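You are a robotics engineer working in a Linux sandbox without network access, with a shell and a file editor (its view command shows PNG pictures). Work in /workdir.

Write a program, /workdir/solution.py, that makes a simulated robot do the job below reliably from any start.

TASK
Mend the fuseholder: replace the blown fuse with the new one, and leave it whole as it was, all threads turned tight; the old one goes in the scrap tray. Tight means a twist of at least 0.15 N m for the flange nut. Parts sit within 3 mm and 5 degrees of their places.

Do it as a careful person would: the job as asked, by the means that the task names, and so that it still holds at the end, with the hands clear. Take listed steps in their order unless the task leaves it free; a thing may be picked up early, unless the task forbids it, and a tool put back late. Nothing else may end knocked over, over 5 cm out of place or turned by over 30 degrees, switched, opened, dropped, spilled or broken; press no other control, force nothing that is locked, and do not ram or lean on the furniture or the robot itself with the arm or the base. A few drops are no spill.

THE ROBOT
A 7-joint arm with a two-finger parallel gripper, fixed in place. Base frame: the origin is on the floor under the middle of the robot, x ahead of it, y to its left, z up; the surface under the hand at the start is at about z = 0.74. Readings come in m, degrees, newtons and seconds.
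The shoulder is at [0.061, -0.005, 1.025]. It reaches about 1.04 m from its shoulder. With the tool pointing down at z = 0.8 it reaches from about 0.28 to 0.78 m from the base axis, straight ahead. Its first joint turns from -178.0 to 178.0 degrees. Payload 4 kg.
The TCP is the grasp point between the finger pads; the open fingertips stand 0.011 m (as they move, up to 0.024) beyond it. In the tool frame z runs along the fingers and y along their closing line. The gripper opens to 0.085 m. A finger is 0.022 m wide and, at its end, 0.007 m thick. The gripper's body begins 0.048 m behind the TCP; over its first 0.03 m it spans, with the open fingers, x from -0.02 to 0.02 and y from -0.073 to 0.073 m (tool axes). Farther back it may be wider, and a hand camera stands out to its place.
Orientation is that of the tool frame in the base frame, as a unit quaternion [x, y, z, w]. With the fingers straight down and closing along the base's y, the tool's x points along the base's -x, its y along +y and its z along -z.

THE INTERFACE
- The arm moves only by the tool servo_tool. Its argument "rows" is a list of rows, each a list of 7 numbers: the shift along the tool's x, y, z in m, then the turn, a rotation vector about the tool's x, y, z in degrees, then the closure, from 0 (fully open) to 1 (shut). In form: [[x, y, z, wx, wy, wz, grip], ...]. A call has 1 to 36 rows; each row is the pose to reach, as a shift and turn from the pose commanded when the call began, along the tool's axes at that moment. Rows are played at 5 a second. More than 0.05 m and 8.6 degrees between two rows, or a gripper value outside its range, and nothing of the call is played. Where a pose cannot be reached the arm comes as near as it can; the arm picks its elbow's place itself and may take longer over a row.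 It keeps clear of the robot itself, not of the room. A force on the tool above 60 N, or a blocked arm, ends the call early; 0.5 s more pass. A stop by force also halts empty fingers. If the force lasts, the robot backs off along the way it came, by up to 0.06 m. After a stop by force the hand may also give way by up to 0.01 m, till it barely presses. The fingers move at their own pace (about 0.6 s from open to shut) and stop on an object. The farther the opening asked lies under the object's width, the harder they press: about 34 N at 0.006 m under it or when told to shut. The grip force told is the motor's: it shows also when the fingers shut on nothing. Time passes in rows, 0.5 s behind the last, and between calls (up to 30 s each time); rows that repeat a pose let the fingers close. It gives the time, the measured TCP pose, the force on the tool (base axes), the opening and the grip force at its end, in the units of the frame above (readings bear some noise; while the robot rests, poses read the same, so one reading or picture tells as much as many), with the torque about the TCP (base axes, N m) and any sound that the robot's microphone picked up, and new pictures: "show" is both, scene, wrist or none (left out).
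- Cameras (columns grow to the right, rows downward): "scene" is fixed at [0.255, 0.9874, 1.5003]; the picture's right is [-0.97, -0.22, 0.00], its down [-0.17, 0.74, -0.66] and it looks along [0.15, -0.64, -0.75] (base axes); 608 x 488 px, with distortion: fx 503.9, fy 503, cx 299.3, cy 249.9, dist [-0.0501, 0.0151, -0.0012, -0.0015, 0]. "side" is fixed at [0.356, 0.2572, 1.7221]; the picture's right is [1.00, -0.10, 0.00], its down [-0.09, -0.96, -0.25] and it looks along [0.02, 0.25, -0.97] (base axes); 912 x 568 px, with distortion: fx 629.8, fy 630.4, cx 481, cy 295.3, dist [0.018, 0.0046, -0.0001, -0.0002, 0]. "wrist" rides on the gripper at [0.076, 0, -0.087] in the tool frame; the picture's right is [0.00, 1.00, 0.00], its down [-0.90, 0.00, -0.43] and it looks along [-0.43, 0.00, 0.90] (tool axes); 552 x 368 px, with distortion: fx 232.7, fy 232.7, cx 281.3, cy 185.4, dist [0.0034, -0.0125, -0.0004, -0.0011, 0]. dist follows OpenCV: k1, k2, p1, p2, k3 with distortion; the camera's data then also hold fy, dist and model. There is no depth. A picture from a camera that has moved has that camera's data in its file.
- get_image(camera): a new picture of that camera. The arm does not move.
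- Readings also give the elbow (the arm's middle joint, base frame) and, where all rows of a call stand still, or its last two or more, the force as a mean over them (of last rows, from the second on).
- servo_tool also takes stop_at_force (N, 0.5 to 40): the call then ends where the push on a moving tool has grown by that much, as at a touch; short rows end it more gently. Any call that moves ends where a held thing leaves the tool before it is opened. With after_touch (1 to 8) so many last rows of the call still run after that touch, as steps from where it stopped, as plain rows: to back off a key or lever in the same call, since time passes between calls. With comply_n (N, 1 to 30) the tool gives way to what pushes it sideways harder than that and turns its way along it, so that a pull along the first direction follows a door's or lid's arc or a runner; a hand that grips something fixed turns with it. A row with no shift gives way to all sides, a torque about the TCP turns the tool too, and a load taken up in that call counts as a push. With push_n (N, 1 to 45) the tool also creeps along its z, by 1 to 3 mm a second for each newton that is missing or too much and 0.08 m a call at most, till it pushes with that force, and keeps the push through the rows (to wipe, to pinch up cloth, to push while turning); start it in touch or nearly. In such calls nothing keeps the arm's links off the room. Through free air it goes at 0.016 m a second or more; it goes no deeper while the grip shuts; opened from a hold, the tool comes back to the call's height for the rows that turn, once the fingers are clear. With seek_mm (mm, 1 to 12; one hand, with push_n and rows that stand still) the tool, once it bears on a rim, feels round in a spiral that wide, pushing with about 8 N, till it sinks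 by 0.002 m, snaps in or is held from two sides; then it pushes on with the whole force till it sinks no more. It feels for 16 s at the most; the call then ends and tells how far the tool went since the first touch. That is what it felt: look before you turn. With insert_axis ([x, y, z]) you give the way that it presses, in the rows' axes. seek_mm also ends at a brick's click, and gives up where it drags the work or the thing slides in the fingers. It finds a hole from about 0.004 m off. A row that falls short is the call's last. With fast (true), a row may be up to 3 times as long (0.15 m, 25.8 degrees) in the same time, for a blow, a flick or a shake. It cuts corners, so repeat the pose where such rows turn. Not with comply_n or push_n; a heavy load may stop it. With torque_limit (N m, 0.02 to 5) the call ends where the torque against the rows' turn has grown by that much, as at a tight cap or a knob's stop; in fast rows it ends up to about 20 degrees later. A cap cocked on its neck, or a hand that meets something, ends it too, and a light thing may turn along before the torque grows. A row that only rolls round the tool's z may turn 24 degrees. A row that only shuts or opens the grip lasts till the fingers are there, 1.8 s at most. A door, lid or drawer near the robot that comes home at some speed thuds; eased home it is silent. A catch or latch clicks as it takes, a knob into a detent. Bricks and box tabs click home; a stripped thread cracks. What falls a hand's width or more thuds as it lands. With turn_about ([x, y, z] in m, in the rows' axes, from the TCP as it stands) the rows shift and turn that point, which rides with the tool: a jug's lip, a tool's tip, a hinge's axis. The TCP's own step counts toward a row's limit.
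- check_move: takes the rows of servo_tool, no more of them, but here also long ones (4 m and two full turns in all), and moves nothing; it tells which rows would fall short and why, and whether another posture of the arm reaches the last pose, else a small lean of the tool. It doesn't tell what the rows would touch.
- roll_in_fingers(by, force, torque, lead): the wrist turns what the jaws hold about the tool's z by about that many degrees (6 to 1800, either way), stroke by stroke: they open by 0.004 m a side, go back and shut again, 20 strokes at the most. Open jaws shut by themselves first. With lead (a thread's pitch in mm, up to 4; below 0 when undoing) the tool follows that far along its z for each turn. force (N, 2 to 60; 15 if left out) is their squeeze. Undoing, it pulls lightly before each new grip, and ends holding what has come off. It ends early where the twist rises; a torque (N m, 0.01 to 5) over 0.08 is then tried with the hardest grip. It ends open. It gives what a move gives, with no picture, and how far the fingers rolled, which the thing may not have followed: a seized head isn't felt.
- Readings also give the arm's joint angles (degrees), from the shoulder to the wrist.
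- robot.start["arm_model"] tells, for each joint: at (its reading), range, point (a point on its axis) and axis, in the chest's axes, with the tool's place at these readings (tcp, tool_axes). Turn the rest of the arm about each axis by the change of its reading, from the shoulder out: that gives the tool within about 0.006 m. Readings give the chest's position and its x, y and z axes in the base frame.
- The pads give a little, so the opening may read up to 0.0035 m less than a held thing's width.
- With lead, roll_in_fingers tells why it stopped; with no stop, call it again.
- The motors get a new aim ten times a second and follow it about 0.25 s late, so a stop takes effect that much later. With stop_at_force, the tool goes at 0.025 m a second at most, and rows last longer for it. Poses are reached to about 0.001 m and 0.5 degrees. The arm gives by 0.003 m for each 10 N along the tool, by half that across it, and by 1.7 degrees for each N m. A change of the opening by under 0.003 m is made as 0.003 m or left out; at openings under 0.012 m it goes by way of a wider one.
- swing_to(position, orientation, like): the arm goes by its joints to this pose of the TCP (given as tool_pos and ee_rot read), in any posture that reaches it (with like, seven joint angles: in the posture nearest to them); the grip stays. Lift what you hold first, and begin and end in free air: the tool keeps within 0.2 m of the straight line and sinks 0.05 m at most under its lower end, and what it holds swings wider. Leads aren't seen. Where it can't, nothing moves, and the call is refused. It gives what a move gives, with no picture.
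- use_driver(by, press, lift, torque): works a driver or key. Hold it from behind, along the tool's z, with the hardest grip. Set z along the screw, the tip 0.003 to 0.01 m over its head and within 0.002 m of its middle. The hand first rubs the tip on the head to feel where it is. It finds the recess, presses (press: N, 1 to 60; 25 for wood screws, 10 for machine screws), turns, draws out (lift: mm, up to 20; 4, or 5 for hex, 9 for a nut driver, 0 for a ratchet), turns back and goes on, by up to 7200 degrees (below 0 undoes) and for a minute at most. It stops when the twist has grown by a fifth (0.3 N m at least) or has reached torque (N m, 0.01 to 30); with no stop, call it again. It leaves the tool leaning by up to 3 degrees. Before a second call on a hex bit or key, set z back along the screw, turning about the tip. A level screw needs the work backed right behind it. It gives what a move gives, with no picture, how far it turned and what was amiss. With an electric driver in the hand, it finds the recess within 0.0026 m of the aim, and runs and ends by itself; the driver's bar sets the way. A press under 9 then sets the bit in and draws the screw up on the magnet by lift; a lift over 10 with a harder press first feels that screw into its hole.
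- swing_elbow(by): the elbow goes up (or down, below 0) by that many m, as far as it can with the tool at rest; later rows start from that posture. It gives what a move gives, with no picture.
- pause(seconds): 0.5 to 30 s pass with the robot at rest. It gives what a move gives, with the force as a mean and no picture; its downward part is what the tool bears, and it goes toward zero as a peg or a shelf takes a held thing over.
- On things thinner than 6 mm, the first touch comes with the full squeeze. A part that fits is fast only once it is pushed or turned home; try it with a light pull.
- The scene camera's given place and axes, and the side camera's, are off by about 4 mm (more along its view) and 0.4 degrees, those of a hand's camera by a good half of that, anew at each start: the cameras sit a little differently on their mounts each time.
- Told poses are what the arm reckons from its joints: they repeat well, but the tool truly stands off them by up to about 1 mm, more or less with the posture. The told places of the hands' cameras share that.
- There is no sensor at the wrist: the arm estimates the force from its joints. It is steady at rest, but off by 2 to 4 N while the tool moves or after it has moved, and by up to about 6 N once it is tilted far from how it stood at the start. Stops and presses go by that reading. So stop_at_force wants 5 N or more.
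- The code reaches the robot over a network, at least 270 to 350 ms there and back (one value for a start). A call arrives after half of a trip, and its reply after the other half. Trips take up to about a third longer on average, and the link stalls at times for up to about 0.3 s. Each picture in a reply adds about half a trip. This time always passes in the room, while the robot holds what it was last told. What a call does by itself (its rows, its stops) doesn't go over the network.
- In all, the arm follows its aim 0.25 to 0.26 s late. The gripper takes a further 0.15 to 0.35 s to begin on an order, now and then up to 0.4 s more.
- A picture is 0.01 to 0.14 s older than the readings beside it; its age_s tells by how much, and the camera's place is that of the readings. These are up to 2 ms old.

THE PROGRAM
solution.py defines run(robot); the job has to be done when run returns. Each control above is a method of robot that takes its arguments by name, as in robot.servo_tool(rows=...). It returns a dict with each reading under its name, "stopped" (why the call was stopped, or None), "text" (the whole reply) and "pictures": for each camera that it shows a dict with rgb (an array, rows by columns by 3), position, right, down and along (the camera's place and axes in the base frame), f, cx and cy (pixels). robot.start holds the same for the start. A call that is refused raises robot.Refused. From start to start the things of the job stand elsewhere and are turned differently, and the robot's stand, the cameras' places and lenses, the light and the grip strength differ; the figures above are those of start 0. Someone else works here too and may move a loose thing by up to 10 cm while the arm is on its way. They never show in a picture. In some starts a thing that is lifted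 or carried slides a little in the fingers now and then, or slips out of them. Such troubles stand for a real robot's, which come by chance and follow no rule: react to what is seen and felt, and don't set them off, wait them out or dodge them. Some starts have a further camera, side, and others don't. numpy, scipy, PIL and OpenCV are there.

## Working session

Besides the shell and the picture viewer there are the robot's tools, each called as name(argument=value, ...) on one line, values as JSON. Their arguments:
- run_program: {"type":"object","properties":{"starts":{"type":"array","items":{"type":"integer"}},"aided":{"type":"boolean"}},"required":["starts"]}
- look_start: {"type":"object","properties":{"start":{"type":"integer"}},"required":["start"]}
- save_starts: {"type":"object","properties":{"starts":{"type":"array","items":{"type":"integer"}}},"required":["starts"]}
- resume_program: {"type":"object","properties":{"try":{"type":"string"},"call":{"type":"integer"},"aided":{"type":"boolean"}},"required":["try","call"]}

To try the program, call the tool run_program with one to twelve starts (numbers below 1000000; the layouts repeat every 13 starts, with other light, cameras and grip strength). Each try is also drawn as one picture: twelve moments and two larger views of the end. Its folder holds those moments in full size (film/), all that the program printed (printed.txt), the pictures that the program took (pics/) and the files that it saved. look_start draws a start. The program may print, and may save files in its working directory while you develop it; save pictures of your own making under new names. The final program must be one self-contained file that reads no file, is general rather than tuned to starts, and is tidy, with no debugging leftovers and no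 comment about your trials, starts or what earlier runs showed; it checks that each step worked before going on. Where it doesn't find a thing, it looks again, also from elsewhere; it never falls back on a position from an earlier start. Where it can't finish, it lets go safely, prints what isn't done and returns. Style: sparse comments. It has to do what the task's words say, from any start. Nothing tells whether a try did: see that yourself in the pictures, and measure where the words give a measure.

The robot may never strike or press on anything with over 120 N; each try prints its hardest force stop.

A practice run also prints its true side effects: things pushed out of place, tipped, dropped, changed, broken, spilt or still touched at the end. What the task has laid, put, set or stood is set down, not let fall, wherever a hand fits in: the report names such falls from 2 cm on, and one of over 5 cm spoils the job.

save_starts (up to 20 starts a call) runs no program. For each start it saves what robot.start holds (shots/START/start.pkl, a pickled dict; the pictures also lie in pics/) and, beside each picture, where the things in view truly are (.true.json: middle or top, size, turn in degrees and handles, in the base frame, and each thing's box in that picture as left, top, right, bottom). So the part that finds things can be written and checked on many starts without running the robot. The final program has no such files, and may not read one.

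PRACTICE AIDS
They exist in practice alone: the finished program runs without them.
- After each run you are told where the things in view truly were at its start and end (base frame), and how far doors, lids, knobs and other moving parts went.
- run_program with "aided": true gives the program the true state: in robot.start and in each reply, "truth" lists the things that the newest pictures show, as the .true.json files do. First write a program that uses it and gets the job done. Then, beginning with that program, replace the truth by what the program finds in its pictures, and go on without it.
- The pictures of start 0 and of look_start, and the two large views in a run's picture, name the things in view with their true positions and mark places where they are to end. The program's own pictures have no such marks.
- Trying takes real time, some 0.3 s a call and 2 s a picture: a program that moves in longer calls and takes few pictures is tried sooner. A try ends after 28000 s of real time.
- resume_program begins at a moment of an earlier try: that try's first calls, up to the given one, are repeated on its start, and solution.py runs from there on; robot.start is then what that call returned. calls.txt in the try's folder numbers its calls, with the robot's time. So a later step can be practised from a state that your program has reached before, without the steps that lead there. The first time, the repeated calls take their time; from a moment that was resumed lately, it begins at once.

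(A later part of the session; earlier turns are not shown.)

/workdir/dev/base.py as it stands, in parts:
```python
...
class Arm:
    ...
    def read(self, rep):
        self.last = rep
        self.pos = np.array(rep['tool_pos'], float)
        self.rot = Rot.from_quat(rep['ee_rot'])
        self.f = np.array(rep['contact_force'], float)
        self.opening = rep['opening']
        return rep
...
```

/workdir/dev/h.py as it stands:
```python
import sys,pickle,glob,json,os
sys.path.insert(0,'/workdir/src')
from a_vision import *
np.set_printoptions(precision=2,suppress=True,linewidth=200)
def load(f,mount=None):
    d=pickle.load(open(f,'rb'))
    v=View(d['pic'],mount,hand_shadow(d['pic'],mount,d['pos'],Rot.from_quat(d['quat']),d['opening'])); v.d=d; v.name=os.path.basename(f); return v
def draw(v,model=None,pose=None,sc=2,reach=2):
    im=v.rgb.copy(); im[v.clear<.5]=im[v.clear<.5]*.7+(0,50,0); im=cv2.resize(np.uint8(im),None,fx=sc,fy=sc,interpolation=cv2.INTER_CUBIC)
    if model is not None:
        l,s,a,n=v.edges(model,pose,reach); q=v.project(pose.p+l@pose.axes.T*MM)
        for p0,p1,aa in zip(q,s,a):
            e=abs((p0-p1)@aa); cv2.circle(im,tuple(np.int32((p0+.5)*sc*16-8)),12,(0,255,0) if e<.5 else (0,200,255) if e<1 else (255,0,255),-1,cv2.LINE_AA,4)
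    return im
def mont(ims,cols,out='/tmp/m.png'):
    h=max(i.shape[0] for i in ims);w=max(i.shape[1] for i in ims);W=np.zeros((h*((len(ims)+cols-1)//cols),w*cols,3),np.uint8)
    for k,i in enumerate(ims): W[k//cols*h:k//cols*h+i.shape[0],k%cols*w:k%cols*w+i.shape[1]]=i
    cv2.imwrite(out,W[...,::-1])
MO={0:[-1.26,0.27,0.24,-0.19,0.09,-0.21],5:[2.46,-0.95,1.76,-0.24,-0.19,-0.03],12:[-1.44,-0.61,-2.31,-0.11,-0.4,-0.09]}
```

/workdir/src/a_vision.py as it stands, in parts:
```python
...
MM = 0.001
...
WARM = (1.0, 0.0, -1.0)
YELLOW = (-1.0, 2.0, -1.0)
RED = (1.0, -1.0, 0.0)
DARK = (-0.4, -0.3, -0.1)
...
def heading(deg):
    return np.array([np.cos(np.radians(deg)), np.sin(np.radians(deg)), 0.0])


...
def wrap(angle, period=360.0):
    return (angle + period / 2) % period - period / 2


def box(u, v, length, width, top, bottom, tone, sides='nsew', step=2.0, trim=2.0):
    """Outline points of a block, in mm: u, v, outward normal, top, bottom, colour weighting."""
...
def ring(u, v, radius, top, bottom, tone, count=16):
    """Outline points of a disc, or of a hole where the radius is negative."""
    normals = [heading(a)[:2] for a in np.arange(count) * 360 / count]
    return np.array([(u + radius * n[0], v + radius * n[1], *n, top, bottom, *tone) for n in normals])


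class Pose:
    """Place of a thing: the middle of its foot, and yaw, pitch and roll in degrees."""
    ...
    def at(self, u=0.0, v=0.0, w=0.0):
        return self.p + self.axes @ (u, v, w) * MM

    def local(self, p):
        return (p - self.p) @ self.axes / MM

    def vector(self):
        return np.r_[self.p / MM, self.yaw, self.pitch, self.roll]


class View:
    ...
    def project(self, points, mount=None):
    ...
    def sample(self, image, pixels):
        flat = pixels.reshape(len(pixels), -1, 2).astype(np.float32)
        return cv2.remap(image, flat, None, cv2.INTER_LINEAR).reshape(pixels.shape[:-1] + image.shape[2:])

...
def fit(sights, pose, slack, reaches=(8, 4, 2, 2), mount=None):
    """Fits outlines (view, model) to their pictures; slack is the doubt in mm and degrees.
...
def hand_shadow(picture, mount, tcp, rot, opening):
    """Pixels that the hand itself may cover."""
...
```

View /tmp/m.png

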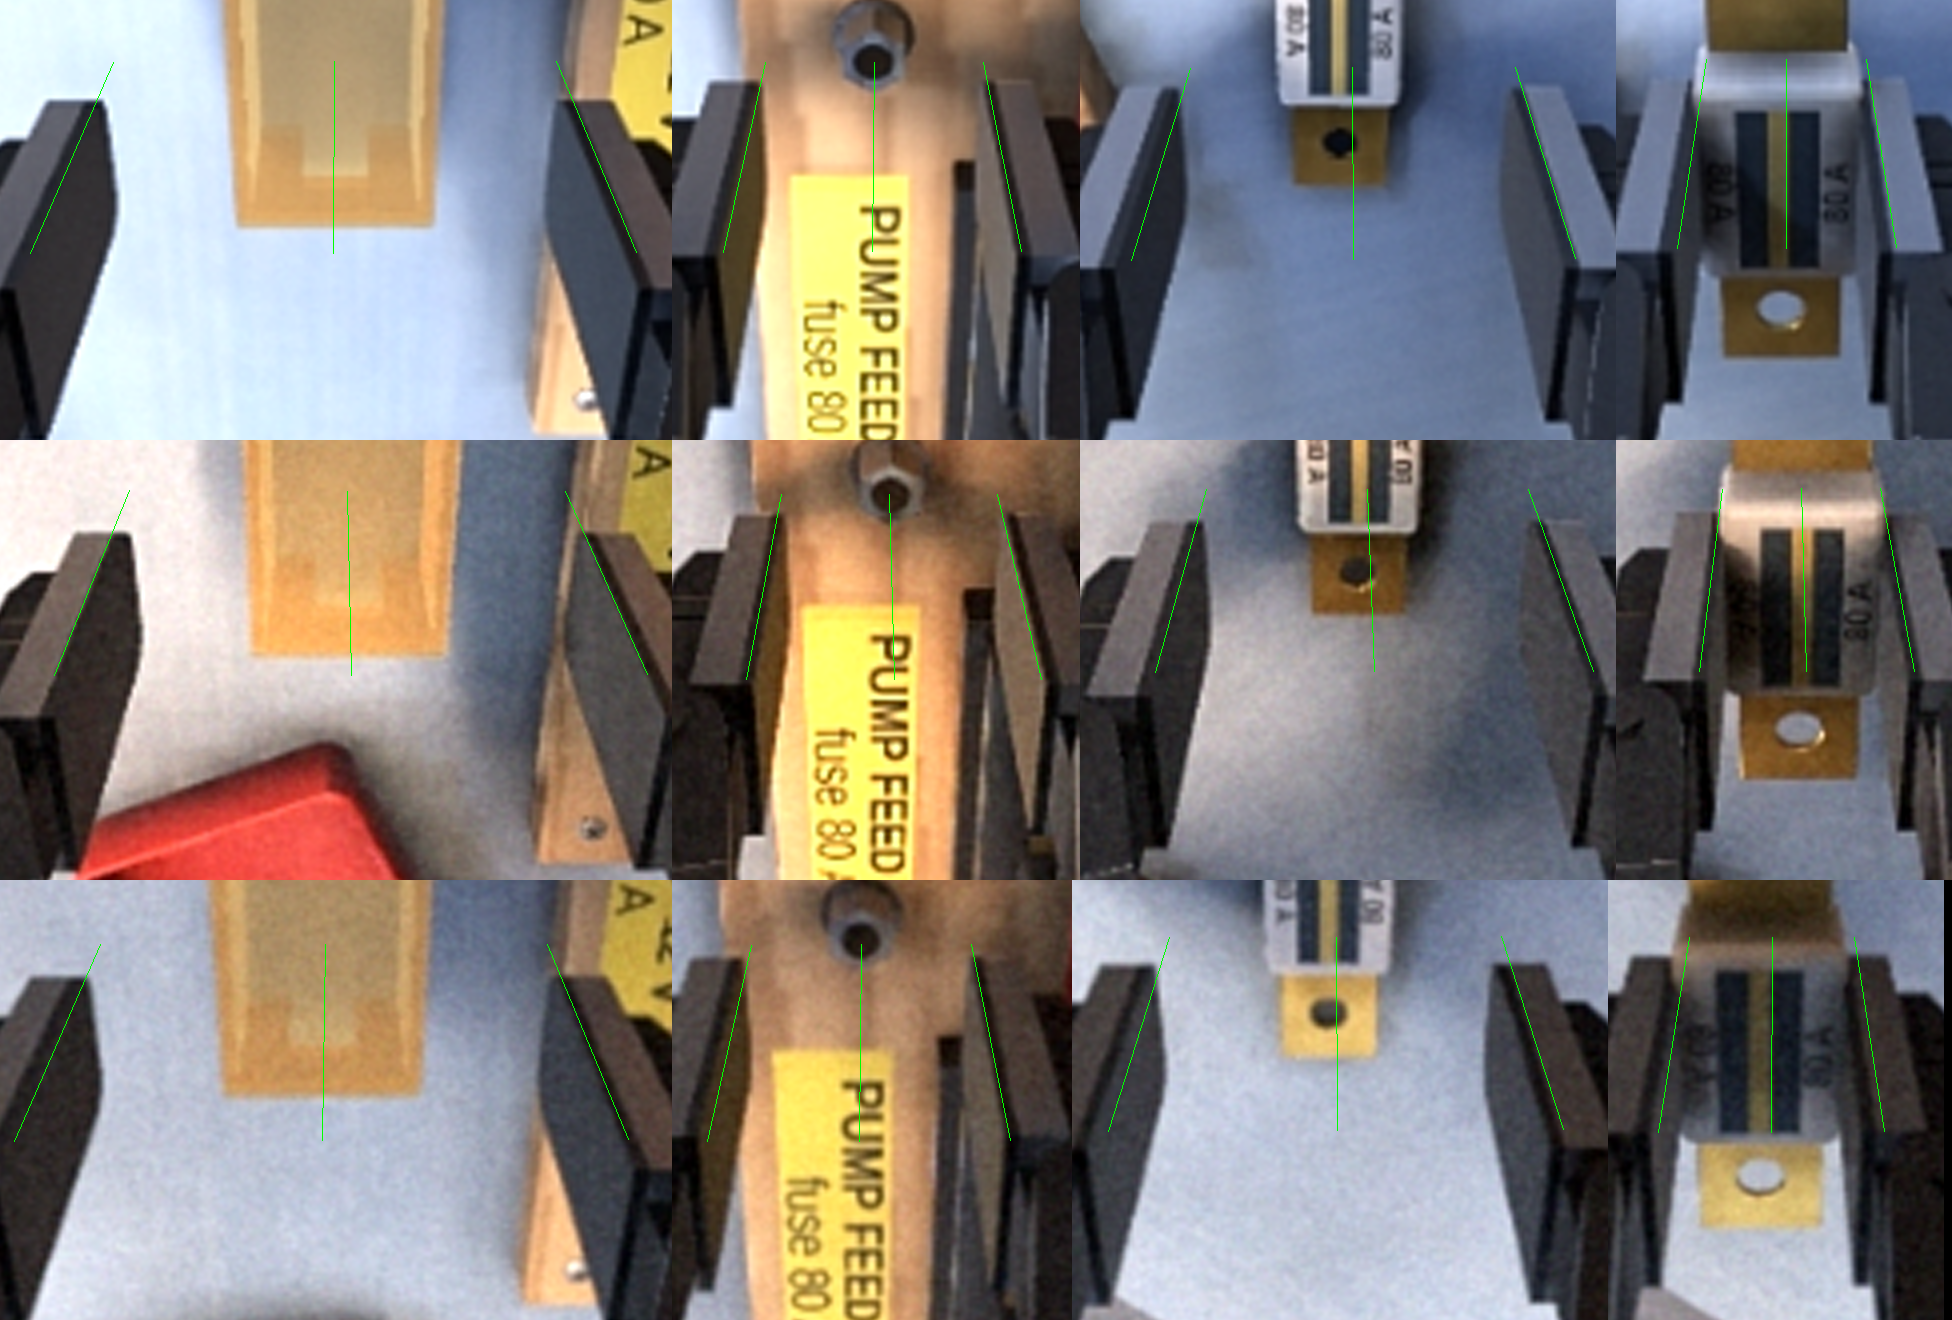

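```bash
cd /workdir && cat > /tmp/t.py <<'E'
sys_=__import__('sys');sys_.path.insert(0,'/workdir/dev')
from h import *
for st in (0,12):
    s=pickle.load(open(f'shots/{st}/start.pkl','rb')); R=Rot.from_quat(s['ee_rot']); print(s['ee_rot'],(s['pictures']['wrist']['position']-s['tool_pos']-R.apply([.076,0,-.087]))*1000)
    vs=[load(f,np.array(MO[st])) for f in sorted(glob.glob(f'runs/016_start{st}/s*.pkl'))]
    for v in vs:
        R=Rot.from_quat(v.d['quat']); e=v.eye-v.d['pos']-R.apply([.076,0,-.087])
        print(st,v.name[:16].ljust(16),(v.d['pos']*1000).round(),'%6.0f'%v.d['yaw'],'base',e*1000,'tool',R.inv().apply(e)*1000, (R.inv().apply(v.axes)[[0,2]]*57.3).round(2)[:,:2].ravel())
E
python /tmp/t.py
```

```text
[0.0, 1.0, 0.0, 0.001] [ 0.87 -1.1   0.05]
0 s01_survey.pkl   [328. 357. 980.]    -45 base [ 0.68 -1.76  0.38] tool [-1.73 -0.76 -0.37] [  0.2   57.3  -24.49   0.08]
0 s02_board.pkl    [399. 428. 900.]   -135 base [ 0.28 -1.42  0.68] tool [-0.81  1.21 -0.67] [  0.15  57.3  -24.67  -0.05]
0 s03_board.pkl    [407. 435. 880.]   -225 base [ 0.29 -1.03 -0.3 ] tool [0.93 0.53 0.3 ] [ -0.06  57.3  -24.72   0.06]
0 s04_board.pkl    [421. 449. 880.]    -45 base [ 0.39 -1.13 -0.38] tool [-1.08 -0.52  0.38] [ -0.07  57.3  -24.62  -0.07]
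0 s05_cover_grippe [435. 463. 797.]    -45 base [ 0.58 -1.38 -0.3 ] tool [-1.39 -0.56  0.29] [  0.05  57.3  -24.57  -0.04]
0 s06_cover_held.p [434. 463. 835.]    -45 base [ 0.98 -1.78 -0.3 ] tool [-1.95 -0.56  0.29] [  0.02  57.3  -24.57  -0.06]
0 s07_cover_down.p [354. 382. 850.]    -45 base [ 0.68 -1.28 -0.5 ] tool [-1.39 -0.42  0.49] [  0.02  57.3  -24.57  -0.04]
0 s08_open_holder. [435. 463. 839.]    -45 base [ 0.39 -1.43  0.32] tool [-1.29 -0.74 -0.32] [ -0.11  57.3  -24.65  -0.01]
0 s09_short_done.p [412. 490. 813.]    -75 base [ 0.47 -1.36  0.27] tool [-1.43  0.1  -0.27] [ -0.04  57.3  -24.58  -0.12]
0 s10_nut_held.pkl [413. 485. 824.]    -15 base [ 0.99 -1.15  0.5 ] tool [-1.25 -0.85 -0.5 ] [  0.11  57.3  -24.55   0.04]
0 s11_nut_put.pkl  [350. 498. 784.]    -45 base [ 0.39 -1.16  0.16] tool [-1.1  -0.55 -0.16] [ -0.01  57.3  -24.62  -0.05]
0 s12_nut_down.pkl [349. 497. 810.]    -45 base [ 0.45 -0.93  0.3 ] tool [-0.97 -0.34 -0.3 ] [  0.02  57.3  -24.53  -0.05]
0 s13_short_done.p [458. 436. 813.]    -75 base [ 0.56 -1.31 -0.01] tool [-1.41  0.21  0.01] [  0.12  57.3  -24.62  -0.06]
0 s14_nut_held.pkl [457. 441. 824.]    -15 base [ 0.45 -0.85  0.57] tool [-0.65 -0.71 -0.57] [ -0.    57.3  -24.6    0.07]
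0 s15_nut_put.pkl  [470. 377. 784.]    -45 base [ 0.82 -1.07 -0.06] tool [-1.33 -0.18  0.06] [ -0.05  57.3  -24.61  -0.09]
0 s16_nut_down.pkl [469. 377. 811.]    -45 base [ 0.55 -0.97 -0.47] tool [-1.07 -0.31  0.47] [  0.06  57.3  -24.56  -0.17]
0 s17_no_nuts.pkl  [434. 463. 830.]    -45 base [ 0.44 -1.55  0.14] tool [-1.41 -0.77 -0.14] [  0.06  57.3  -24.61  -0.04]
0 s18_old_gripped. [435. 462. 803.]    -45 base [ 0.44 -0.85 -0.06] tool [-0.91 -0.28  0.06] [ -0.02  57.3  -24.59  -0.08]
0 s19_old_held.pkl [434. 462. 826.]    -45 base [ 0.54 -1.15 -0.26] tool [-1.19 -0.42  0.26] [  0.03  57.3  -24.63  -0.05]
0 s20_over_tray.pk [588. 244. 839.]    -36 base [ 1.   -1.12  0.  ] tool [-1.46 -0.31 -0.  ] [  0.02  57.3  -24.63  -0.13]
0 s21_in_tray.pkl  [588. 244. 861.]    -36 base [ 0.44 -1.38 -0.25] tool [-1.17 -0.85  0.25] [  0.04  57.3  -24.61  -0.  ]
0 s22_empty_holder [434. 463. 830.]    -45 base [ 1.29 -1.36  0.62] tool [-1.87 -0.06 -0.62] [  0.01  57.3  -24.49  -0.1 ]
0 s23_new_fuse.pkl [316. 624. 860.]     26 base [ 0.51 -0.8   0.21] tool [-0.11 -0.94 -0.21] [  0.04  57.3  -24.56  -0.03]
0 s24_new_fuse.pkl [315. 625. 811.]     26 base [ 0.93 -1.16 -0.12] tool [-0.33 -1.45  0.12] [  0.02  57.3  -24.54   0.07]
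0 s25_new_gripped. [315. 624. 767.]     26 base [ 0.53 -0.96  0.38] tool [-0.06 -1.09 -0.38] [  0.03  57.3  -24.51   0.07]
0 s26_new_held.pkl [315. 624. 830.]     26 base [ 1.73 -0.46  0.38] tool [-1.35 -1.17 -0.38] [  0.01  57.3  -24.53   0.08]
0 s27_new_over.pkl [435. 463. 830.]    -45 base [ 0.55 -1.24  0.18] tool [-1.27 -0.49 -0.19] [  0.07  57.3  -24.64  -0.04]
[0.0, 1.0, 0.0, 0.0] [-0.8 -0.2  0. ]
12 s01_survey.pkl   [506. 321. 980.]    -45 base [-1.21  0.24  0.12] tool [ 1.03 -0.69 -0.12] [ -0.01  57.3  -24.7   -0.05]
12 s02_board.pkl    [576. 392. 900.]   -135 base [-1.75 -0.03  0.56] tool [-1.26 -1.21 -0.56] [  0.13  57.3  -24.66   0.08]
12 s03_board.pkl    [583. 400. 880.]   -225 base [-0.88  0.29  0.12] tool [-0.82  0.42 -0.12] [  0.17  57.3  -24.58   0.14]
12 s04_board.pkl    [597. 414. 881.]    -45 base [-0.59 -0.39 -0.56] tool [ 0.14 -0.69  0.56] [ -0.14  57.3  -24.71  -0.12]
12 s05_cover_grippe [612. 428. 798.]    -45 base [-0.93 -0.43  0.24] tool [ 0.35 -0.96 -0.24] [  0.08  57.3  -24.73   0.01]
12 s06_cover_held.p [612. 427. 836.]    -45 base [-1.33 -0.23 -0.06] tool [ 0.77 -1.1   0.06] [  0.06  57.3  -24.73   0.03]
12 s07_cover_down.p [531. 346. 851.]    -45 base [-0.93  0.07 -0.16] tool [ 0.7  -0.61  0.16] [  0.1   57.3  -24.74   0.05]
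12 s08_open_holder. [612. 428. 840.]    -45 base [-1.25 -0.13 -0.04] tool [ 0.8  -0.98  0.04] [  0.08  57.3  -24.78   0.13]
12 s09_short_done.p [589. 455. 813.]    -75 base [-1.27 -0.45  0.05] tool [-0.11 -1.35 -0.05] [  0.08  57.3  -24.71   0.08]
12 s10_nut_held.pkl [590. 449. 824.]    -15 base [-1.04 -0.16  0.35] tool [ 0.96 -0.42 -0.35] [  0.09  57.3  -24.75  -0.04]
12 s11_nut_put.pkl  [526. 463. 784.]    -45 base [-0.95 -0.23 -0.1 ] tool [ 0.51 -0.83  0.1 ] [ -0.02  57.3  -24.74  -0.03]
12 s12_nut_down.pkl [526. 462. 810.]    -45 base [-0.85  0.17 -0.1 ] tool [ 0.72 -0.47  0.1 ] [ -0.03  57.3  -24.72  -0.04]
12 s13_short_done.p [635. 401. 813.]    -75 base [-1.17 -0.4  -0.15] tool [-0.08 -1.23  0.15] [  0.06  57.3  -24.77   0.05]
12 s14_nut_held.pkl [634. 406. 825.]    -15 base [-0.88 -0.12 -0.15] tool [ 0.82 -0.34  0.15] [  0.07  57.3  -24.64  -0.05]
12 s15_nut_put.pkl  [647. 342. 783.]    -45 base [-1.12 -0.21  0.14] tool [ 0.65 -0.94 -0.14] [  0.    57.3  -24.7   -0.03]
12 s16_nut_down.pkl [646. 342. 809.]    -45 base [-0.42  0.09  1.24] tool [ 0.36 -0.23 -1.24] [  0.02  57.3  -24.7    0.  ]
12 s17_no_nuts.pkl  [612. 428. 830.]    -45 base [-1.08 -0.34 -0.1 ] tool [ 0.52 -1.    0.1 ] [  0.11  57.3  -24.76   0.05]
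12 s18_old_gripped. [612. 428. 803.]    -45 base [-1.02 -0.01  0.24] tool [ 0.72 -0.72 -0.24] [  0.01  57.3  -24.71  -0.02]
12 s19_old_held.pkl [612. 428. 825.]    -45 base [-0.88 -0.14 -0.4 ] tool [ 0.52 -0.72  0.4 ] [  0.    57.3  -24.76   0.01]
12 s20_over_tray.pk [688. 163. 839.]    -37 base [-0.9   1.01  1.25] tool [ 1.32  0.28 -1.25] [ -0.07  57.3  -24.84  -0.32]
12 s21_in_tray.pkl  [688. 163. 860.]    -37 base [-0.75 -0.15 -0.  ] tool [ 0.51 -0.57  0.  ] [ -0.07  57.3  -24.81  -0.17]
12 s22_empty_holder [611. 427. 829.]    -45 base [-0.65 -0.33  0.36] tool [ 0.23 -0.69 -0.36] [  0.06  57.3  -24.66  -0.01]
12 s23_new_fuse.pkl [460. 290. 859.]    -93 base [-1.09 -0.32  0.01] tool [-0.38 -1.08 -0.01] [ -0.01  57.3  -24.74   0.1 ]
12 s24_new_fuse.pkl [460. 289. 810.]    -93 base [-1.8  -0.12  0.41] tool [-0.21 -1.8  -0.41] [  0.08  57.3  -24.72   0.17]
12 s25_new_gripped. [460. 289. 767.]    -93 base [-1.29 -0.32  0.31] tool [-0.39 -1.28 -0.31] [ -0.01  57.3  -24.73   0.11]
12 s26_new_held.pkl [460. 289. 831.]    -93 base [-1.46 -0.52 -0.3 ] tool [-0.6  -1.43  0.29] [  0.07  57.3  -24.72   0.01]
12 s27_new_over.pkl [612. 428. 830.]    -45 base [-0.52 -0.91  0.14] tool [-0.28 -1.01 -0.14] [  0.08  57.3  -24.72  -0.07]
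```

```bash
cd /workdir
python - <<'E'
s=open('dev/h.py').read()
s=s.replace("    d=pickle.load(open(f,'rb'))\n","    d=pickle.load(open(f,'rb')); st=int(f.split('_start')[1].split('/')[0]); d['pic']['position']=d['pic']['position']-np.array({0:(.55,-1.2,0),5:(.7,-1.1,0),12:(-1.03,-.2,0)}[st])*MM\n")
open('dev/h.py','w').write(s)
E
cat > /tmp/t.py <<'E'
sys_=__import__('sys');sys_.path.insert(0,'/workdir/dev')
from h import *
COVER=np.vstack([box(0,0,116.5,42.6,36,36,WARM,'ns',step=3),box(0,0,116.5,42.6,36,36,WARM,'ew',step=1.5)])
ims=[]
for st in MO:
    vs={int(f.split('/')[-1][1:3]):load(f,np.array(MO[st])) for f in sorted(glob.glob(f'runs/01[67]_start{st}/s*.pkl'))}
    for i in (5,6,7,33,34,35):
        if i not in vs: continue
        v=vs[i]; t=[t for t in v.d['truth'] if 'cover' in t['name']][0]
        pose=Pose([*t['centre'][:2],t['foot_top_z'][0]],t['yaw'])
        held=i not in (7,33)
        if held: v.clear[:]=1
        p,q=fit([(v,COVER)],pose,(3,.5,3,.5,2,.01) if held else (5,5,.01,5,.01,.01),(6,4,2,2))
        print(st,i,pose.local(p.p),(p.vector()-pose.vector())[3:5],'%.2f'%q,t['tilt'])
        ims.append(draw(v,COVER,p,1.6)[150:580,330:580])
mont(ims,6,'/tmp/a.png')
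ims=[]
for st in MO:
    vs={int(f.split('/')[-1][1:3]):load(f,np.array(MO[st])) for f in sorted(glob.glob(f'runs/01[67]_start{st}/s*.pkl'))}
    for i in (9,10,11,12,14,15,16):
        im=vs[i].rgb[170:260,250:310]; ims.append(cv2.resize(np.uint8(255*(im/255)**.7),None,fx=4.5,fy=4.5,interpolation=cv2.INTER_CUBIC))
mont(ims,7)
E
python /tmp/t.py
```

```text
0 5 [ 1.76  0.1  -1.8 ] [-0.37 -0.88] 0.66 0
0 6 [ 0.37  0.01 -0.88] [-0.22 -0.72] 0.67 0
0 7 [-0.46 -0.63 -0.  ] [-0.22  0.  ] 1.00 0
5 5 [ 0.42  0.05 -0.57] [ 0.1  -0.04] 0.56 0
5 6 [ 1.29  0.7  -0.61] [-0.18 -0.64] 0.68 0
5 7 [ 0.16 -0.23  0.  ] [-0.06 -0.  ] 1.00 0
5 33 [ 0.29 -0.26  0.  ] [-0.06 -0.  ] 1.00 0
5 34 [-0.66 -0.11 -0.16] [0.07 0.37] 0.78 0
5 35 [ 0.45 -0.14 -0.74] [-0.12 -0.39] 0.68 0
12 5 [-0.47 -0.25 -0.55] [-0.05 -1.94] 0.47 0
12 6 [-0.1  -0.08 -0.43] [-0.09 -2.06] 0.69 0
12 7 [-0.72  0.25  0.  ] [0.05 0.  ] 1.00 0
```

View /tmp/a.png

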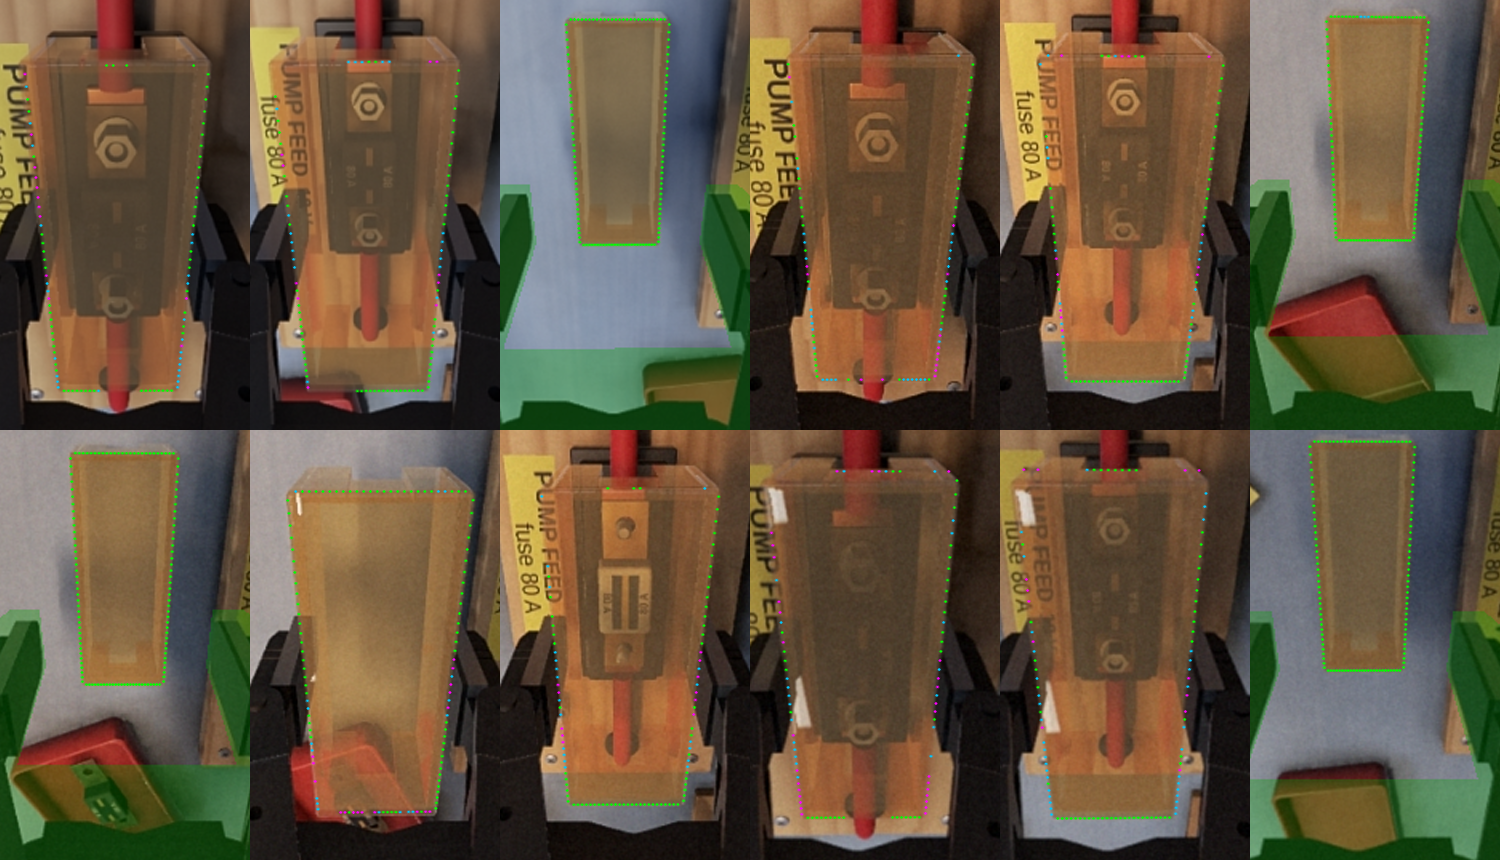

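View /tmp/m.png

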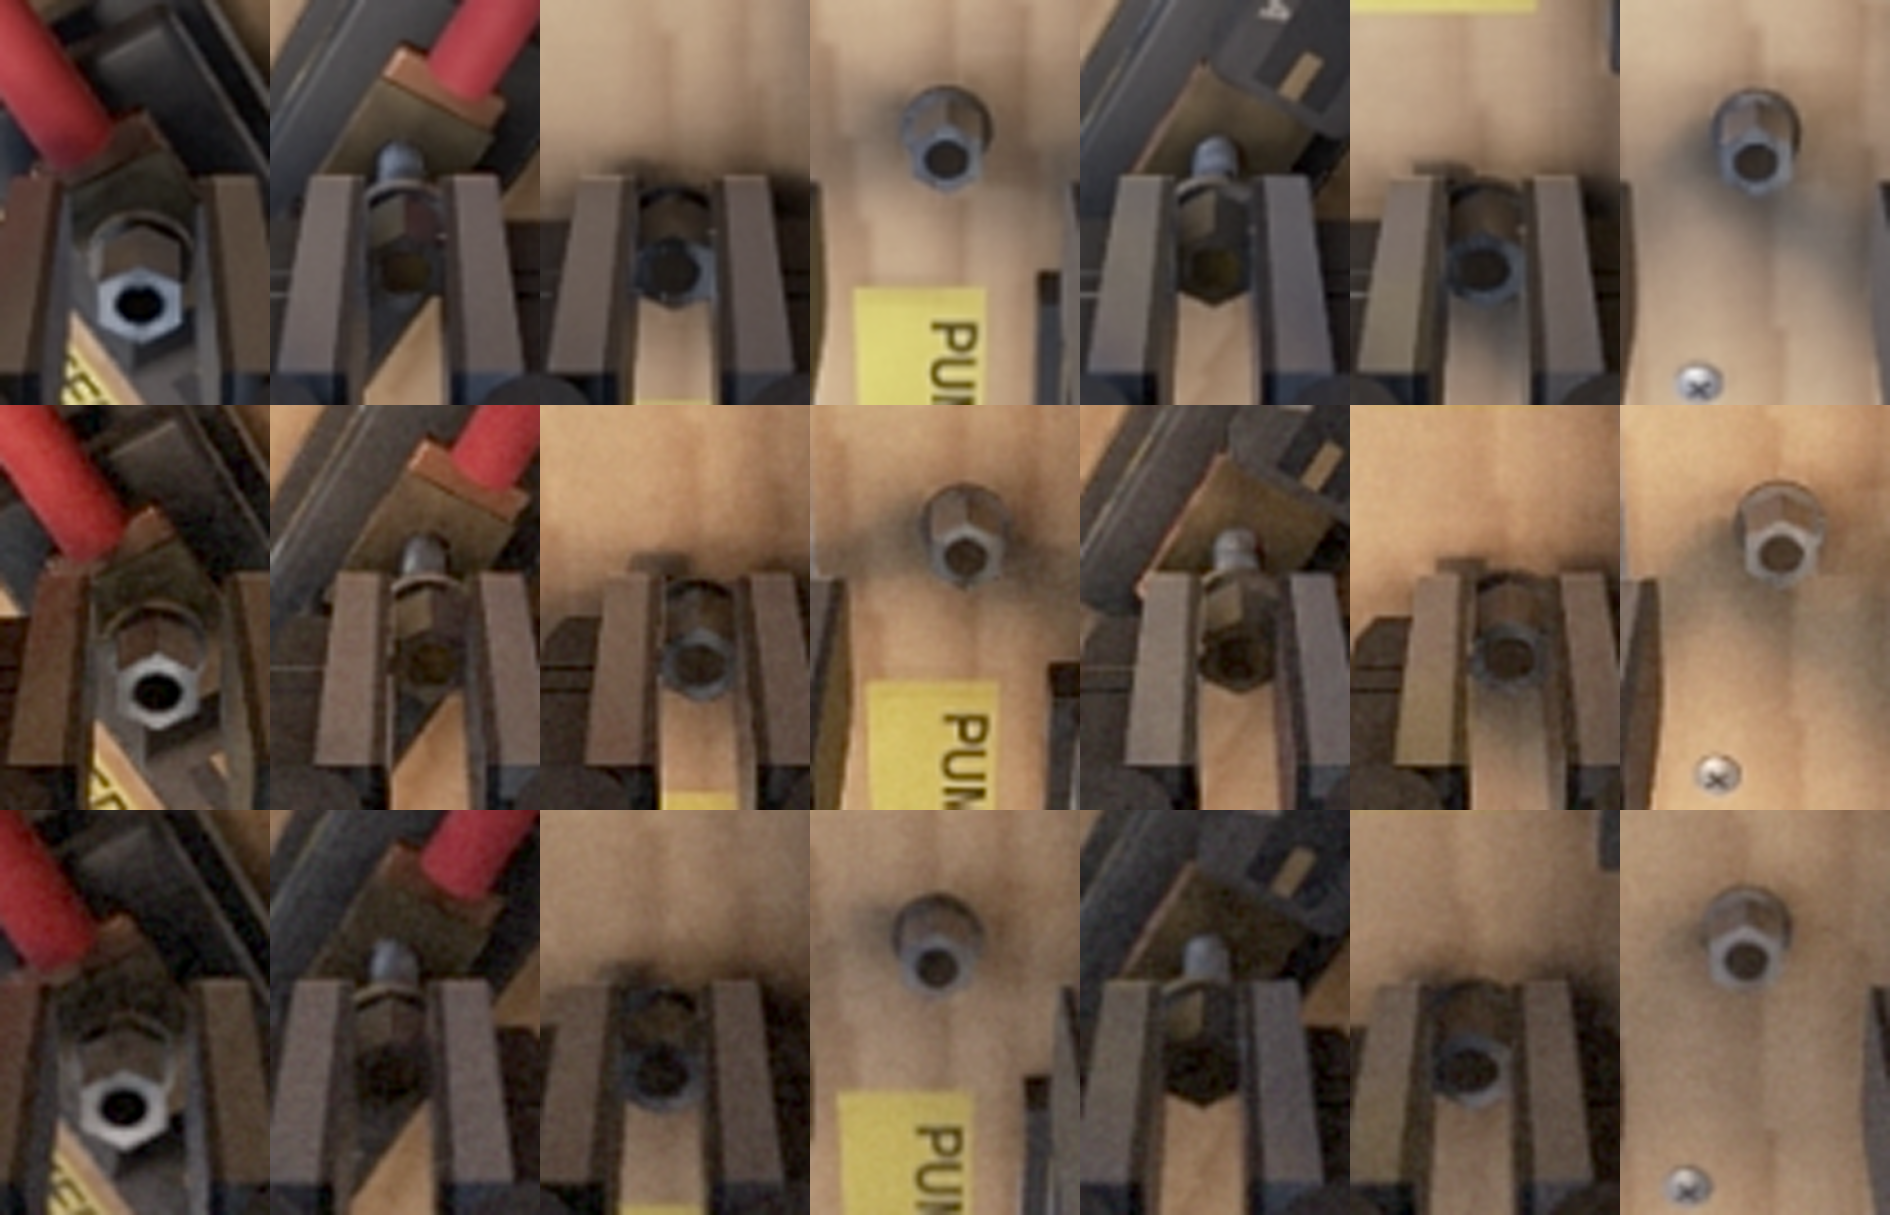

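```bash
cd /workdir && cat > src/b_parts.py <<'E'
def ramp(x, low, high):
    return np.clip((x - low) / (high - low), 0, 1)


def shades(rgb):
    r, g, b = np.moveaxis(np.log(rgb + 8), -1, 0)
    red, warm = ramp(r - g, 0.55, 0.75), ramp(r - b, 0.15, 0.35)
    tan = warm * (1 - red)
    return {'red': red, 'not red': 1 - red, 'tan': tan, 'not tan': 1 - tan,
            'grey': (1 - warm) * ramp(g, 3.2, 3.7), 'yellow': ramp(2 * g - r - b, 0.25, 0.45)}


def search(view, part, centre, radius, avoid=()):
    """Best match of a part's coloured patches on the level of centre, as (score, pose)."""
    pad = int(np.ceil(max(np.hypot(abs(u) + l / 2, abs(v) + w / 2) for *_, boxes in part.patches for u, v, l, w in boxes) / part.cell))
    ticks = np.arange(-int(radius / MM / part.cell) - pad, int(radius / MM / part.cell) + pad + 1) * part.cell * MM
    grid = centre + np.dstack([*np.meshgrid(ticks, ticks), np.zeros((len(ticks),) * 2)])
    allowed = np.linalg.norm(grid - centre, axis=-1) <= radius
    for pose, length, width in avoid:
        allowed &= np.any(np.abs(pose.local(grid)[..., :2]) > (length / 2, width / 2), -1)
    levels = {}
    for height in {patch[1] for patch in part.patches}:
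        pixels = view.project(grid + height * MM * Z)
        levels[height] = shades(view.sample(cv2.blur(view.rgb, (2, 2)), pixels + 0.5)), view.sample(view.clear, pixels)
    best = 0.0, None
    for yaw in np.arange(0, part.period, part.notch):
        score = np.float32(allowed)
        for shade, height, boxes in part.patches:
            kernel = np.zeros((2 * pad + 1,) * 2, np.float32)
            for u, v, l, w in boxes:
                corners = [(u + a * l / 2) * heading(yaw) + (v + b * w / 2) * heading(yaw + 90) for a, b in ((1, 1), (1, -1), (-1, -1), (-1, 1))]
                cv2.fillConvexPoly(kernel, np.int32((np.array(corners)[:, :2] / part.cell + pad) * 16), 1.0, shift=4)
            maps, known = levels[height]
            hits, seen = (cv2.filter2D(m, -1, kernel / kernel.sum()) for m in (maps[shade] * known, known))
            score *= np.maximum(hits, 0) / np.maximum(seen, 0.5)
        top = np.unravel_index(np.argmax(score), score.shape)
        if score[top] > best[0]:
            best = float(score[top]), Pose(grid[top], yaw)
    return best


def surround(shade, height, length, width, band=8):
    return [(shade, height, [(0, s * (width + band) / 2, length, band) for s in (-1, 1)]),
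            (shade, height, [(s * (length + band) / 2, 0, band, width) for s in (-1, 1)])]


@dataclass
class Part:
    """Shape of a thing in mm, from the middle of its foot, and how to hold it."""
    name: str
    patches: list
    outline: np.ndarray = None
    cell: float = 3.0
    notch: float = 10.0
    period: float = 180.0
    width: float = 0.0
    grip: float = 0.0


BOARD = Part('board', [('tan', 0, [(0, 42, 285, 24)]), ('tan', 0, [(0, -42, 285, 24)]), ('yellow', 0, [(0, -41, 100, 14)]),
                       ('not tan', 0, [(0, 76, 280, 10)]), ('not tan', 0, [(0, -76, 280, 10)]),
                       ('not tan', 0, [(-166, 0, 10, 100), (166, 0, 10, 100)])],
             np.vstack([box(0, 0, 298.5, 119, 0, -14, WARM, step=5), box(0, -41, 110.2, 22.4, 0, 0, YELLOW, step=3)]),
             cell=5, notch=5, period=360)
BASE = np.vstack([box(0, 0, 116.6, 42.6, 11, 0, DARK, 'ns', step=3)] + [box(0, s * 14, 116.6, 14, 11, 0, DARK, 'ew') for s in (-1, 1)])
TRAY = Part('scrap tray', [('red', 15, [(0, 0, 120, 75)])] + surround('not red', 15, 142, 97), box(0, 0, 130, 85, 22, 8, RED, step=4, trim=12), cell=4)
DRIVER = Part('nut driver', [('yellow', h, [(0, 0, 14, 14)]) for h in (80, 100, 118)] + [('tan', 20, [(0, 0, 40, 40)])], cell=4, period=10)
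COVER = Part('cover', [('tan', 36, [(0, 0, 110, 36)])] + surround('not tan', 36, 125, 50),
             np.vstack([box(0, 0, 116.5, 42.6, 36, 36, WARM, 'ns', step=3), box(0, 0, 116.5, 42.6, 36, 36, WARM, 'ew', step=1.5)]),
             notch=6, width=43.3, grip=32)
BLADES = np.vstack([box(0, 0, 81.8, 18.6, 4, 2.5, WARM, 'ew', step=1.5)] + [box(s * 28, 0, 26, 18.6, 4, 2.5, WARM, 'ns') for s in (-1, 1)]
                   + [ring(s * 31, 0, -3.6, 4, 2.5, WARM) for s in (-1, 1)])
WINDOW = np.vstack([box(0, 0, 25.8, 10.6, 14, 14, DARK, 'ns')] + [box(0, s * 3.5, 25.8, 3.6, 14, 14, DARK, 'ew', 0.5, 1) for s in (-1, 1)])
NEW_FUSE = Part('new fuse', [('tan', 4, [(s * 30, 0, 16, 12)]) for s in (-1, 1)] + [('grey', 12, [(0, s * 8, 22, 3) for s in (-1, 1)])]
                + surround('not tan', 4, 90, 28, 6), np.vstack([BLADES, WINDOW]), cell=2, notch=10, width=22.1, grip=27)
E
sed -i '1i from dataclasses import dataclass\n' src/a_vision.py
cat > dev/build.py <<'E'
import glob,sys
s='\n\n'.join(open(f).read() for f in sorted(glob.glob('/workdir/src/[a-z]_*.py')))
open('/workdir/dev/lib.py','w').write(s)
if len(sys.argv)>1:
    open('/workdir/solution.py','w').write(s+''.join('\n\n'+open(f).read() for f in sys.argv[1:] if f!='final'))
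E
python dev/build.py; sed -i "s#/workdir/src#/workdir/dev#; s/from a_vision import/from lib import/" dev/h.py
cat > dev/t_coarse.py <<'E'
from h import *
import time
for i in map(int,sys.argv[1:]) if len(sys.argv)>1 else range(13):
    s=pickle.load(open(f'/workdir/shots/{i}/start.pkl','rb')); T={}
    for f in glob.glob(f'/workdir/shots/{i}/pics/*.true.json'):
        for t in json.load(open(f))['things']:
            t.setdefault('centre',t.get('top')); T[t['name']]=t
    B=Pose([*T['amber cover']['centre'][:2],.755],T['amber cover']['yaw']); T.setdefault('nut driver',dict(centre=B.at(225,95),yaw=0))
    for cam,p in s['pictures'].items():
        v=View(p,None,hand_shadow(p,None,np.array(s['tool_pos']),Rot.from_quat(s['ee_rot']),s['opening']) if cam=='wrist' else None); o=''; t0=time.time()
        for part,k,c,r in ((BOARD,'amber cover',np.array([.4,.15,.755]),.7),(TRAY,'scrap tray',B.at(0,0,-15),.5),(NEW_FUSE,'new fuse',B.at(0,0,-15),.5),(DRIVER,'nut driver',B.at(0,0,-15),.5)):
            av=[] if part is BOARD else [(B,300,120)]
            sc,q=search(v,part,c,r,av); tp=Pose([*T[k]['centre'][:2],c[2]],T[k]['yaw'])
            s2,_=search(v,part,c,r,av+[(tp,100,100)] if part is not BOARD else [(tp,300,150)])
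            o+='| %s %.2f (%.2f) %4.0f %4.0f '%(part.name[:5],sc,s2,np.linalg.norm((q.p-tp.p)[:2])*1000 if q else -1,wrap(q.yaw-tp.yaw,part.period) if q else 0)
        print('%2d'%i,cam[:4],o,'%.0fs'%(time.time()-t0),flush=True)
E
cd dev && timeout 560 python t_coarse.py
```

```text
 0 scen | board 0.77 (0.05)    5    0 | scrap 0.92 (0.40)    8   -4 | new f 0.97 (0.48)    9    4 | nut d 1.00 (0.00)   12   -5  21s
 0 wris | board 0.99 (0.10)    6    0 | scrap 0.99 (0.38)    3   -4 | new f 0.27 (0.27)  381  -66 | nut d 0.82 (0.10)   16   -5  21s
 0 side | board 0.92 (0.03)    6    0 | scrap 0.07 (0.07)  204   76 | new f 0.98 (0.44)    4    4 | nut d 0.95 (0.16)    2   -5  20s
 1 scen | board 0.47 (0.14)   12    0 | scrap 0.85 (0.42)    9   -1 | new f 0.53 (0.33)   14    5 | nut d 1.00 (0.00)   16    0  20s
 1 wris | board 0.99 (0.02)    2    0 | scrap 0.98 (0.63)   15   -1 | new f 0.83 (0.32)    2   -5 | nut d 0.00 (0.00)  313    0  21s
 1 side | board 0.30 (0.12)    3   -5 | scrap 0.77 (0.42)    4   -1 | new f 0.45 (0.32)    3    5 | nut d 1.00 (0.00)   23    0  21s
 2 scen | board 0.96 (0.08)    9    0 | scrap 0.93 (0.39)    5   -5 | new f 0.55 (0.20)    5    3 | nut d 1.00 (0.05)    9   -5  22s
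 2 wris | board 0.97 (0.10)    2    0 | scrap 0.95 (0.39)    1   -5 | new f 0.93 (0.21)    6    3 | nut d 0.01 (0.01)  321   -5  21s
 2 side | board 0.93 (0.04)    2    0 | scrap 0.83 (0.42)    1   -5 | new f 0.91 (0.40)    4    3 | nut d 0.02 (0.00)   43   -5  23s
 3 scen | board 0.94 (0.10)    4    0 | scrap 0.81 (0.41)    1    3 | new f 0.73 (0.46)    4    4 | nut d 1.00 (0.01)   24   -5  23s
 3 wris | board 0.96 (0.08)    3    0 | scrap 0.93 (0.41)    4    3 | new f 0.33 (0.33)  577  -86 | nut d 0.05 (0.05)  267   -5  22s
 3 side | board 0.98 (0.08)    9    0 | scrap 0.86 (0.39)    8    3 | new f 0.94 (0.32)    6    4 | nut d 0.97 (0.11)   18   -5  22s
 4 scen | board 0.96 (0.22)   16    0 | scrap 0.93 (0.43)   15    1 | new f 0.75 (0.28)   25    5 | nut d 1.00 (0.00)   15    0  23s
 4 wris | board 0.05 (0.03)   83   95 | scrap 0.08 (0.08)  295   41 | new f 0.37 (0.37)  482  -25 | nut d 0.00 (0.00)  387    0  22s
 4 side | board 0.85 (0.08)    6    0 | scrap 0.84 (0.45)    9    1 | new f 0.61 (0.40)   15   -5 | nut d 1.00 (0.12)   12    0  23s
 5 scen | board 0.79 (0.14)    0    0 | scrap 0.92 (0.37)    1   -5 | new f 0.55 (0.30)    1    4 | nut d 1.00 (0.00)   22    0  23s
 5 wris | board 0.94 (0.02)    0    0 | scrap 0.98 (0.37)    3   -5 | new f 0.62 (0.18)    1    4 | nut d 0.07 (0.07)  261    0  21s
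 5 side | board 0.64 (0.12)    5    0 | scrap 0.85 (0.39)    3   -5 | new f 0.43 (0.31)    1    4 | nut d 1.00 (0.00)   21    0  21s
 6 scen | board 0.90 (0.14)    5    0 | scrap 0.93 (0.41)    3    5 | new f 0.99 (0.35)    2    3 | nut d 1.00 (0.00)   21    0  21s
 6 wris | board 0.88 (0.02)    5    0 | scrap 0.90 (0.39)    3    5 | new f 0.97 (0.43)    2    3 | nut d 0.03 (0.03)  264    0  21s
 6 side | board 0.44 (0.11)    7    0 | scrap 0.74 (0.40)    4    5 | new f 0.89 (0.38)    6    3 | nut d 1.00 (0.00)   22    0  20s
 7 scen | board 0.97 (0.13)    2    0 | scrap 0.99 (0.40)    4    0 | new f 0.75 (0.40)    9   -4 | nut d 1.00 (0.04)    8    0  21s
 7 wris | board 1.00 (0.02)    5    0 | scrap 0.32 (0.32)   61   10 | new f 0.25 (0.25)  352   36 | nut d 0.00 (0.00)  357    0  21s
 7 side | board 0.96 (0.11)   13    0 | scrap 0.93 (0.41)    9    0 | new f 0.56 (0.35)   10   -4 | nut d 1.00 (0.13)   28    0  21s
 8 scen | board 0.96 (0.04)   15    0 | scrap 0.95 (0.47)   12   -1 | new f 0.93 (0.44)   22    3 | nut d 0.96 (0.07)   12    0  21s
 8 wris | board 0.93 (0.02)    0    0 | scrap 1.00 (0.49)    4   -1 | new f 0.95 (0.44)    2    3 | nut d 0.00 (0.00)  314    0  21s
```

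```bash
cd /workdir/dev && cat > /tmp/t.py <<'E'
sys_=__import__('sys');sys_.path.insert(0,'/workdir/dev')
from h import *
ims=[]
def crop(v,q):
    u,w=np.meshgrid(np.arange(-60,60,.6),np.arange(-30,30,.6)); px=v.project(q.p+np.dstack([u,w,0*u+4])@q.axes.T*MM); c=v.sample(v.rgb,px); s=shades(c)
    return np.vstack([np.uint8(c),np.uint8(np.dstack([s['tan'],s['grey'],s['grey']])*255)])
for i,cam in ((0,'scene'),(1,'scene'),(1,'side'),(2,'scene'),(3,'scene'),(5,'scene'),(5,'wrist'),(5,'side'),(7,'side'),(7,'scene'),(8,'scene'),(4,'side')):
    s=pickle.load(open(f'/workdir/shots/{i}/start.pkl','rb')); T={}
    for f in glob.glob(f'/workdir/shots/{i}/pics/*.true.json'):
        for t in json.load(open(f))['things']:
            t.setdefault('centre',t.get('top')); T[t['name']]=t
    B=Pose([*T['amber cover']['centre'][:2],.755],T['amber cover']['yaw']); v=View(s['pictures'][cam])
    tp=Pose([*T['new fuse']['centre'][:2],.74],0)
    a,q=search(v,NEW_FUSE,tp.p,.04); b,r=search(v,NEW_FUSE,B.at(0,0,-15),.5,[(B,300,120),(tp,100,100)])
    ims+=[crop(v,q),crop(v,r)]; print(i,cam,a,b,B.local(r.p))
mont(ims,8)
E
python /tmp/t.py
```

```text
0 scene 0.9732276797294617 0.48471570014953613 [261.63 267.29 -15.  ]
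1 scene 0.5264164209365845 0.32788506150245667 [ 156.98 -329.51  -15.  ]
1 side 0.44571542739868164 0.3244198262691498 [-127.28   73.54  -15.  ]
2 scene 0.5457302331924438 0.19506360590457916 [-155.56   31.11  -15.  ]
3 scene 0.7315608263015747 0.46038565039634705 [-89.1 318.2 -15. ]
5 scene 0.5507894158363342 0.2984188497066498 [  48. -352.  -15.]
5 wrist 0.6309550404548645 0.29824143648147583 [-114.  414.  -15.]
5 side 0.4353770911693573 0.31278225779533386 [-74. 392. -15.]
7 side 0.5648412108421326 0.3455257713794708 [-94.75 490.73 -15.  ]
7 scene 0.7465577125549316 0.4024980962276459 [ 12.73 391.74 -15.  ]
8 scene 0.9327502250671387 0.4365955889225006 [-128.  360.  -15.]
4 side 0.6081502437591553 0.39591184258461 [ 15.56 414.36 -15.  ]
```

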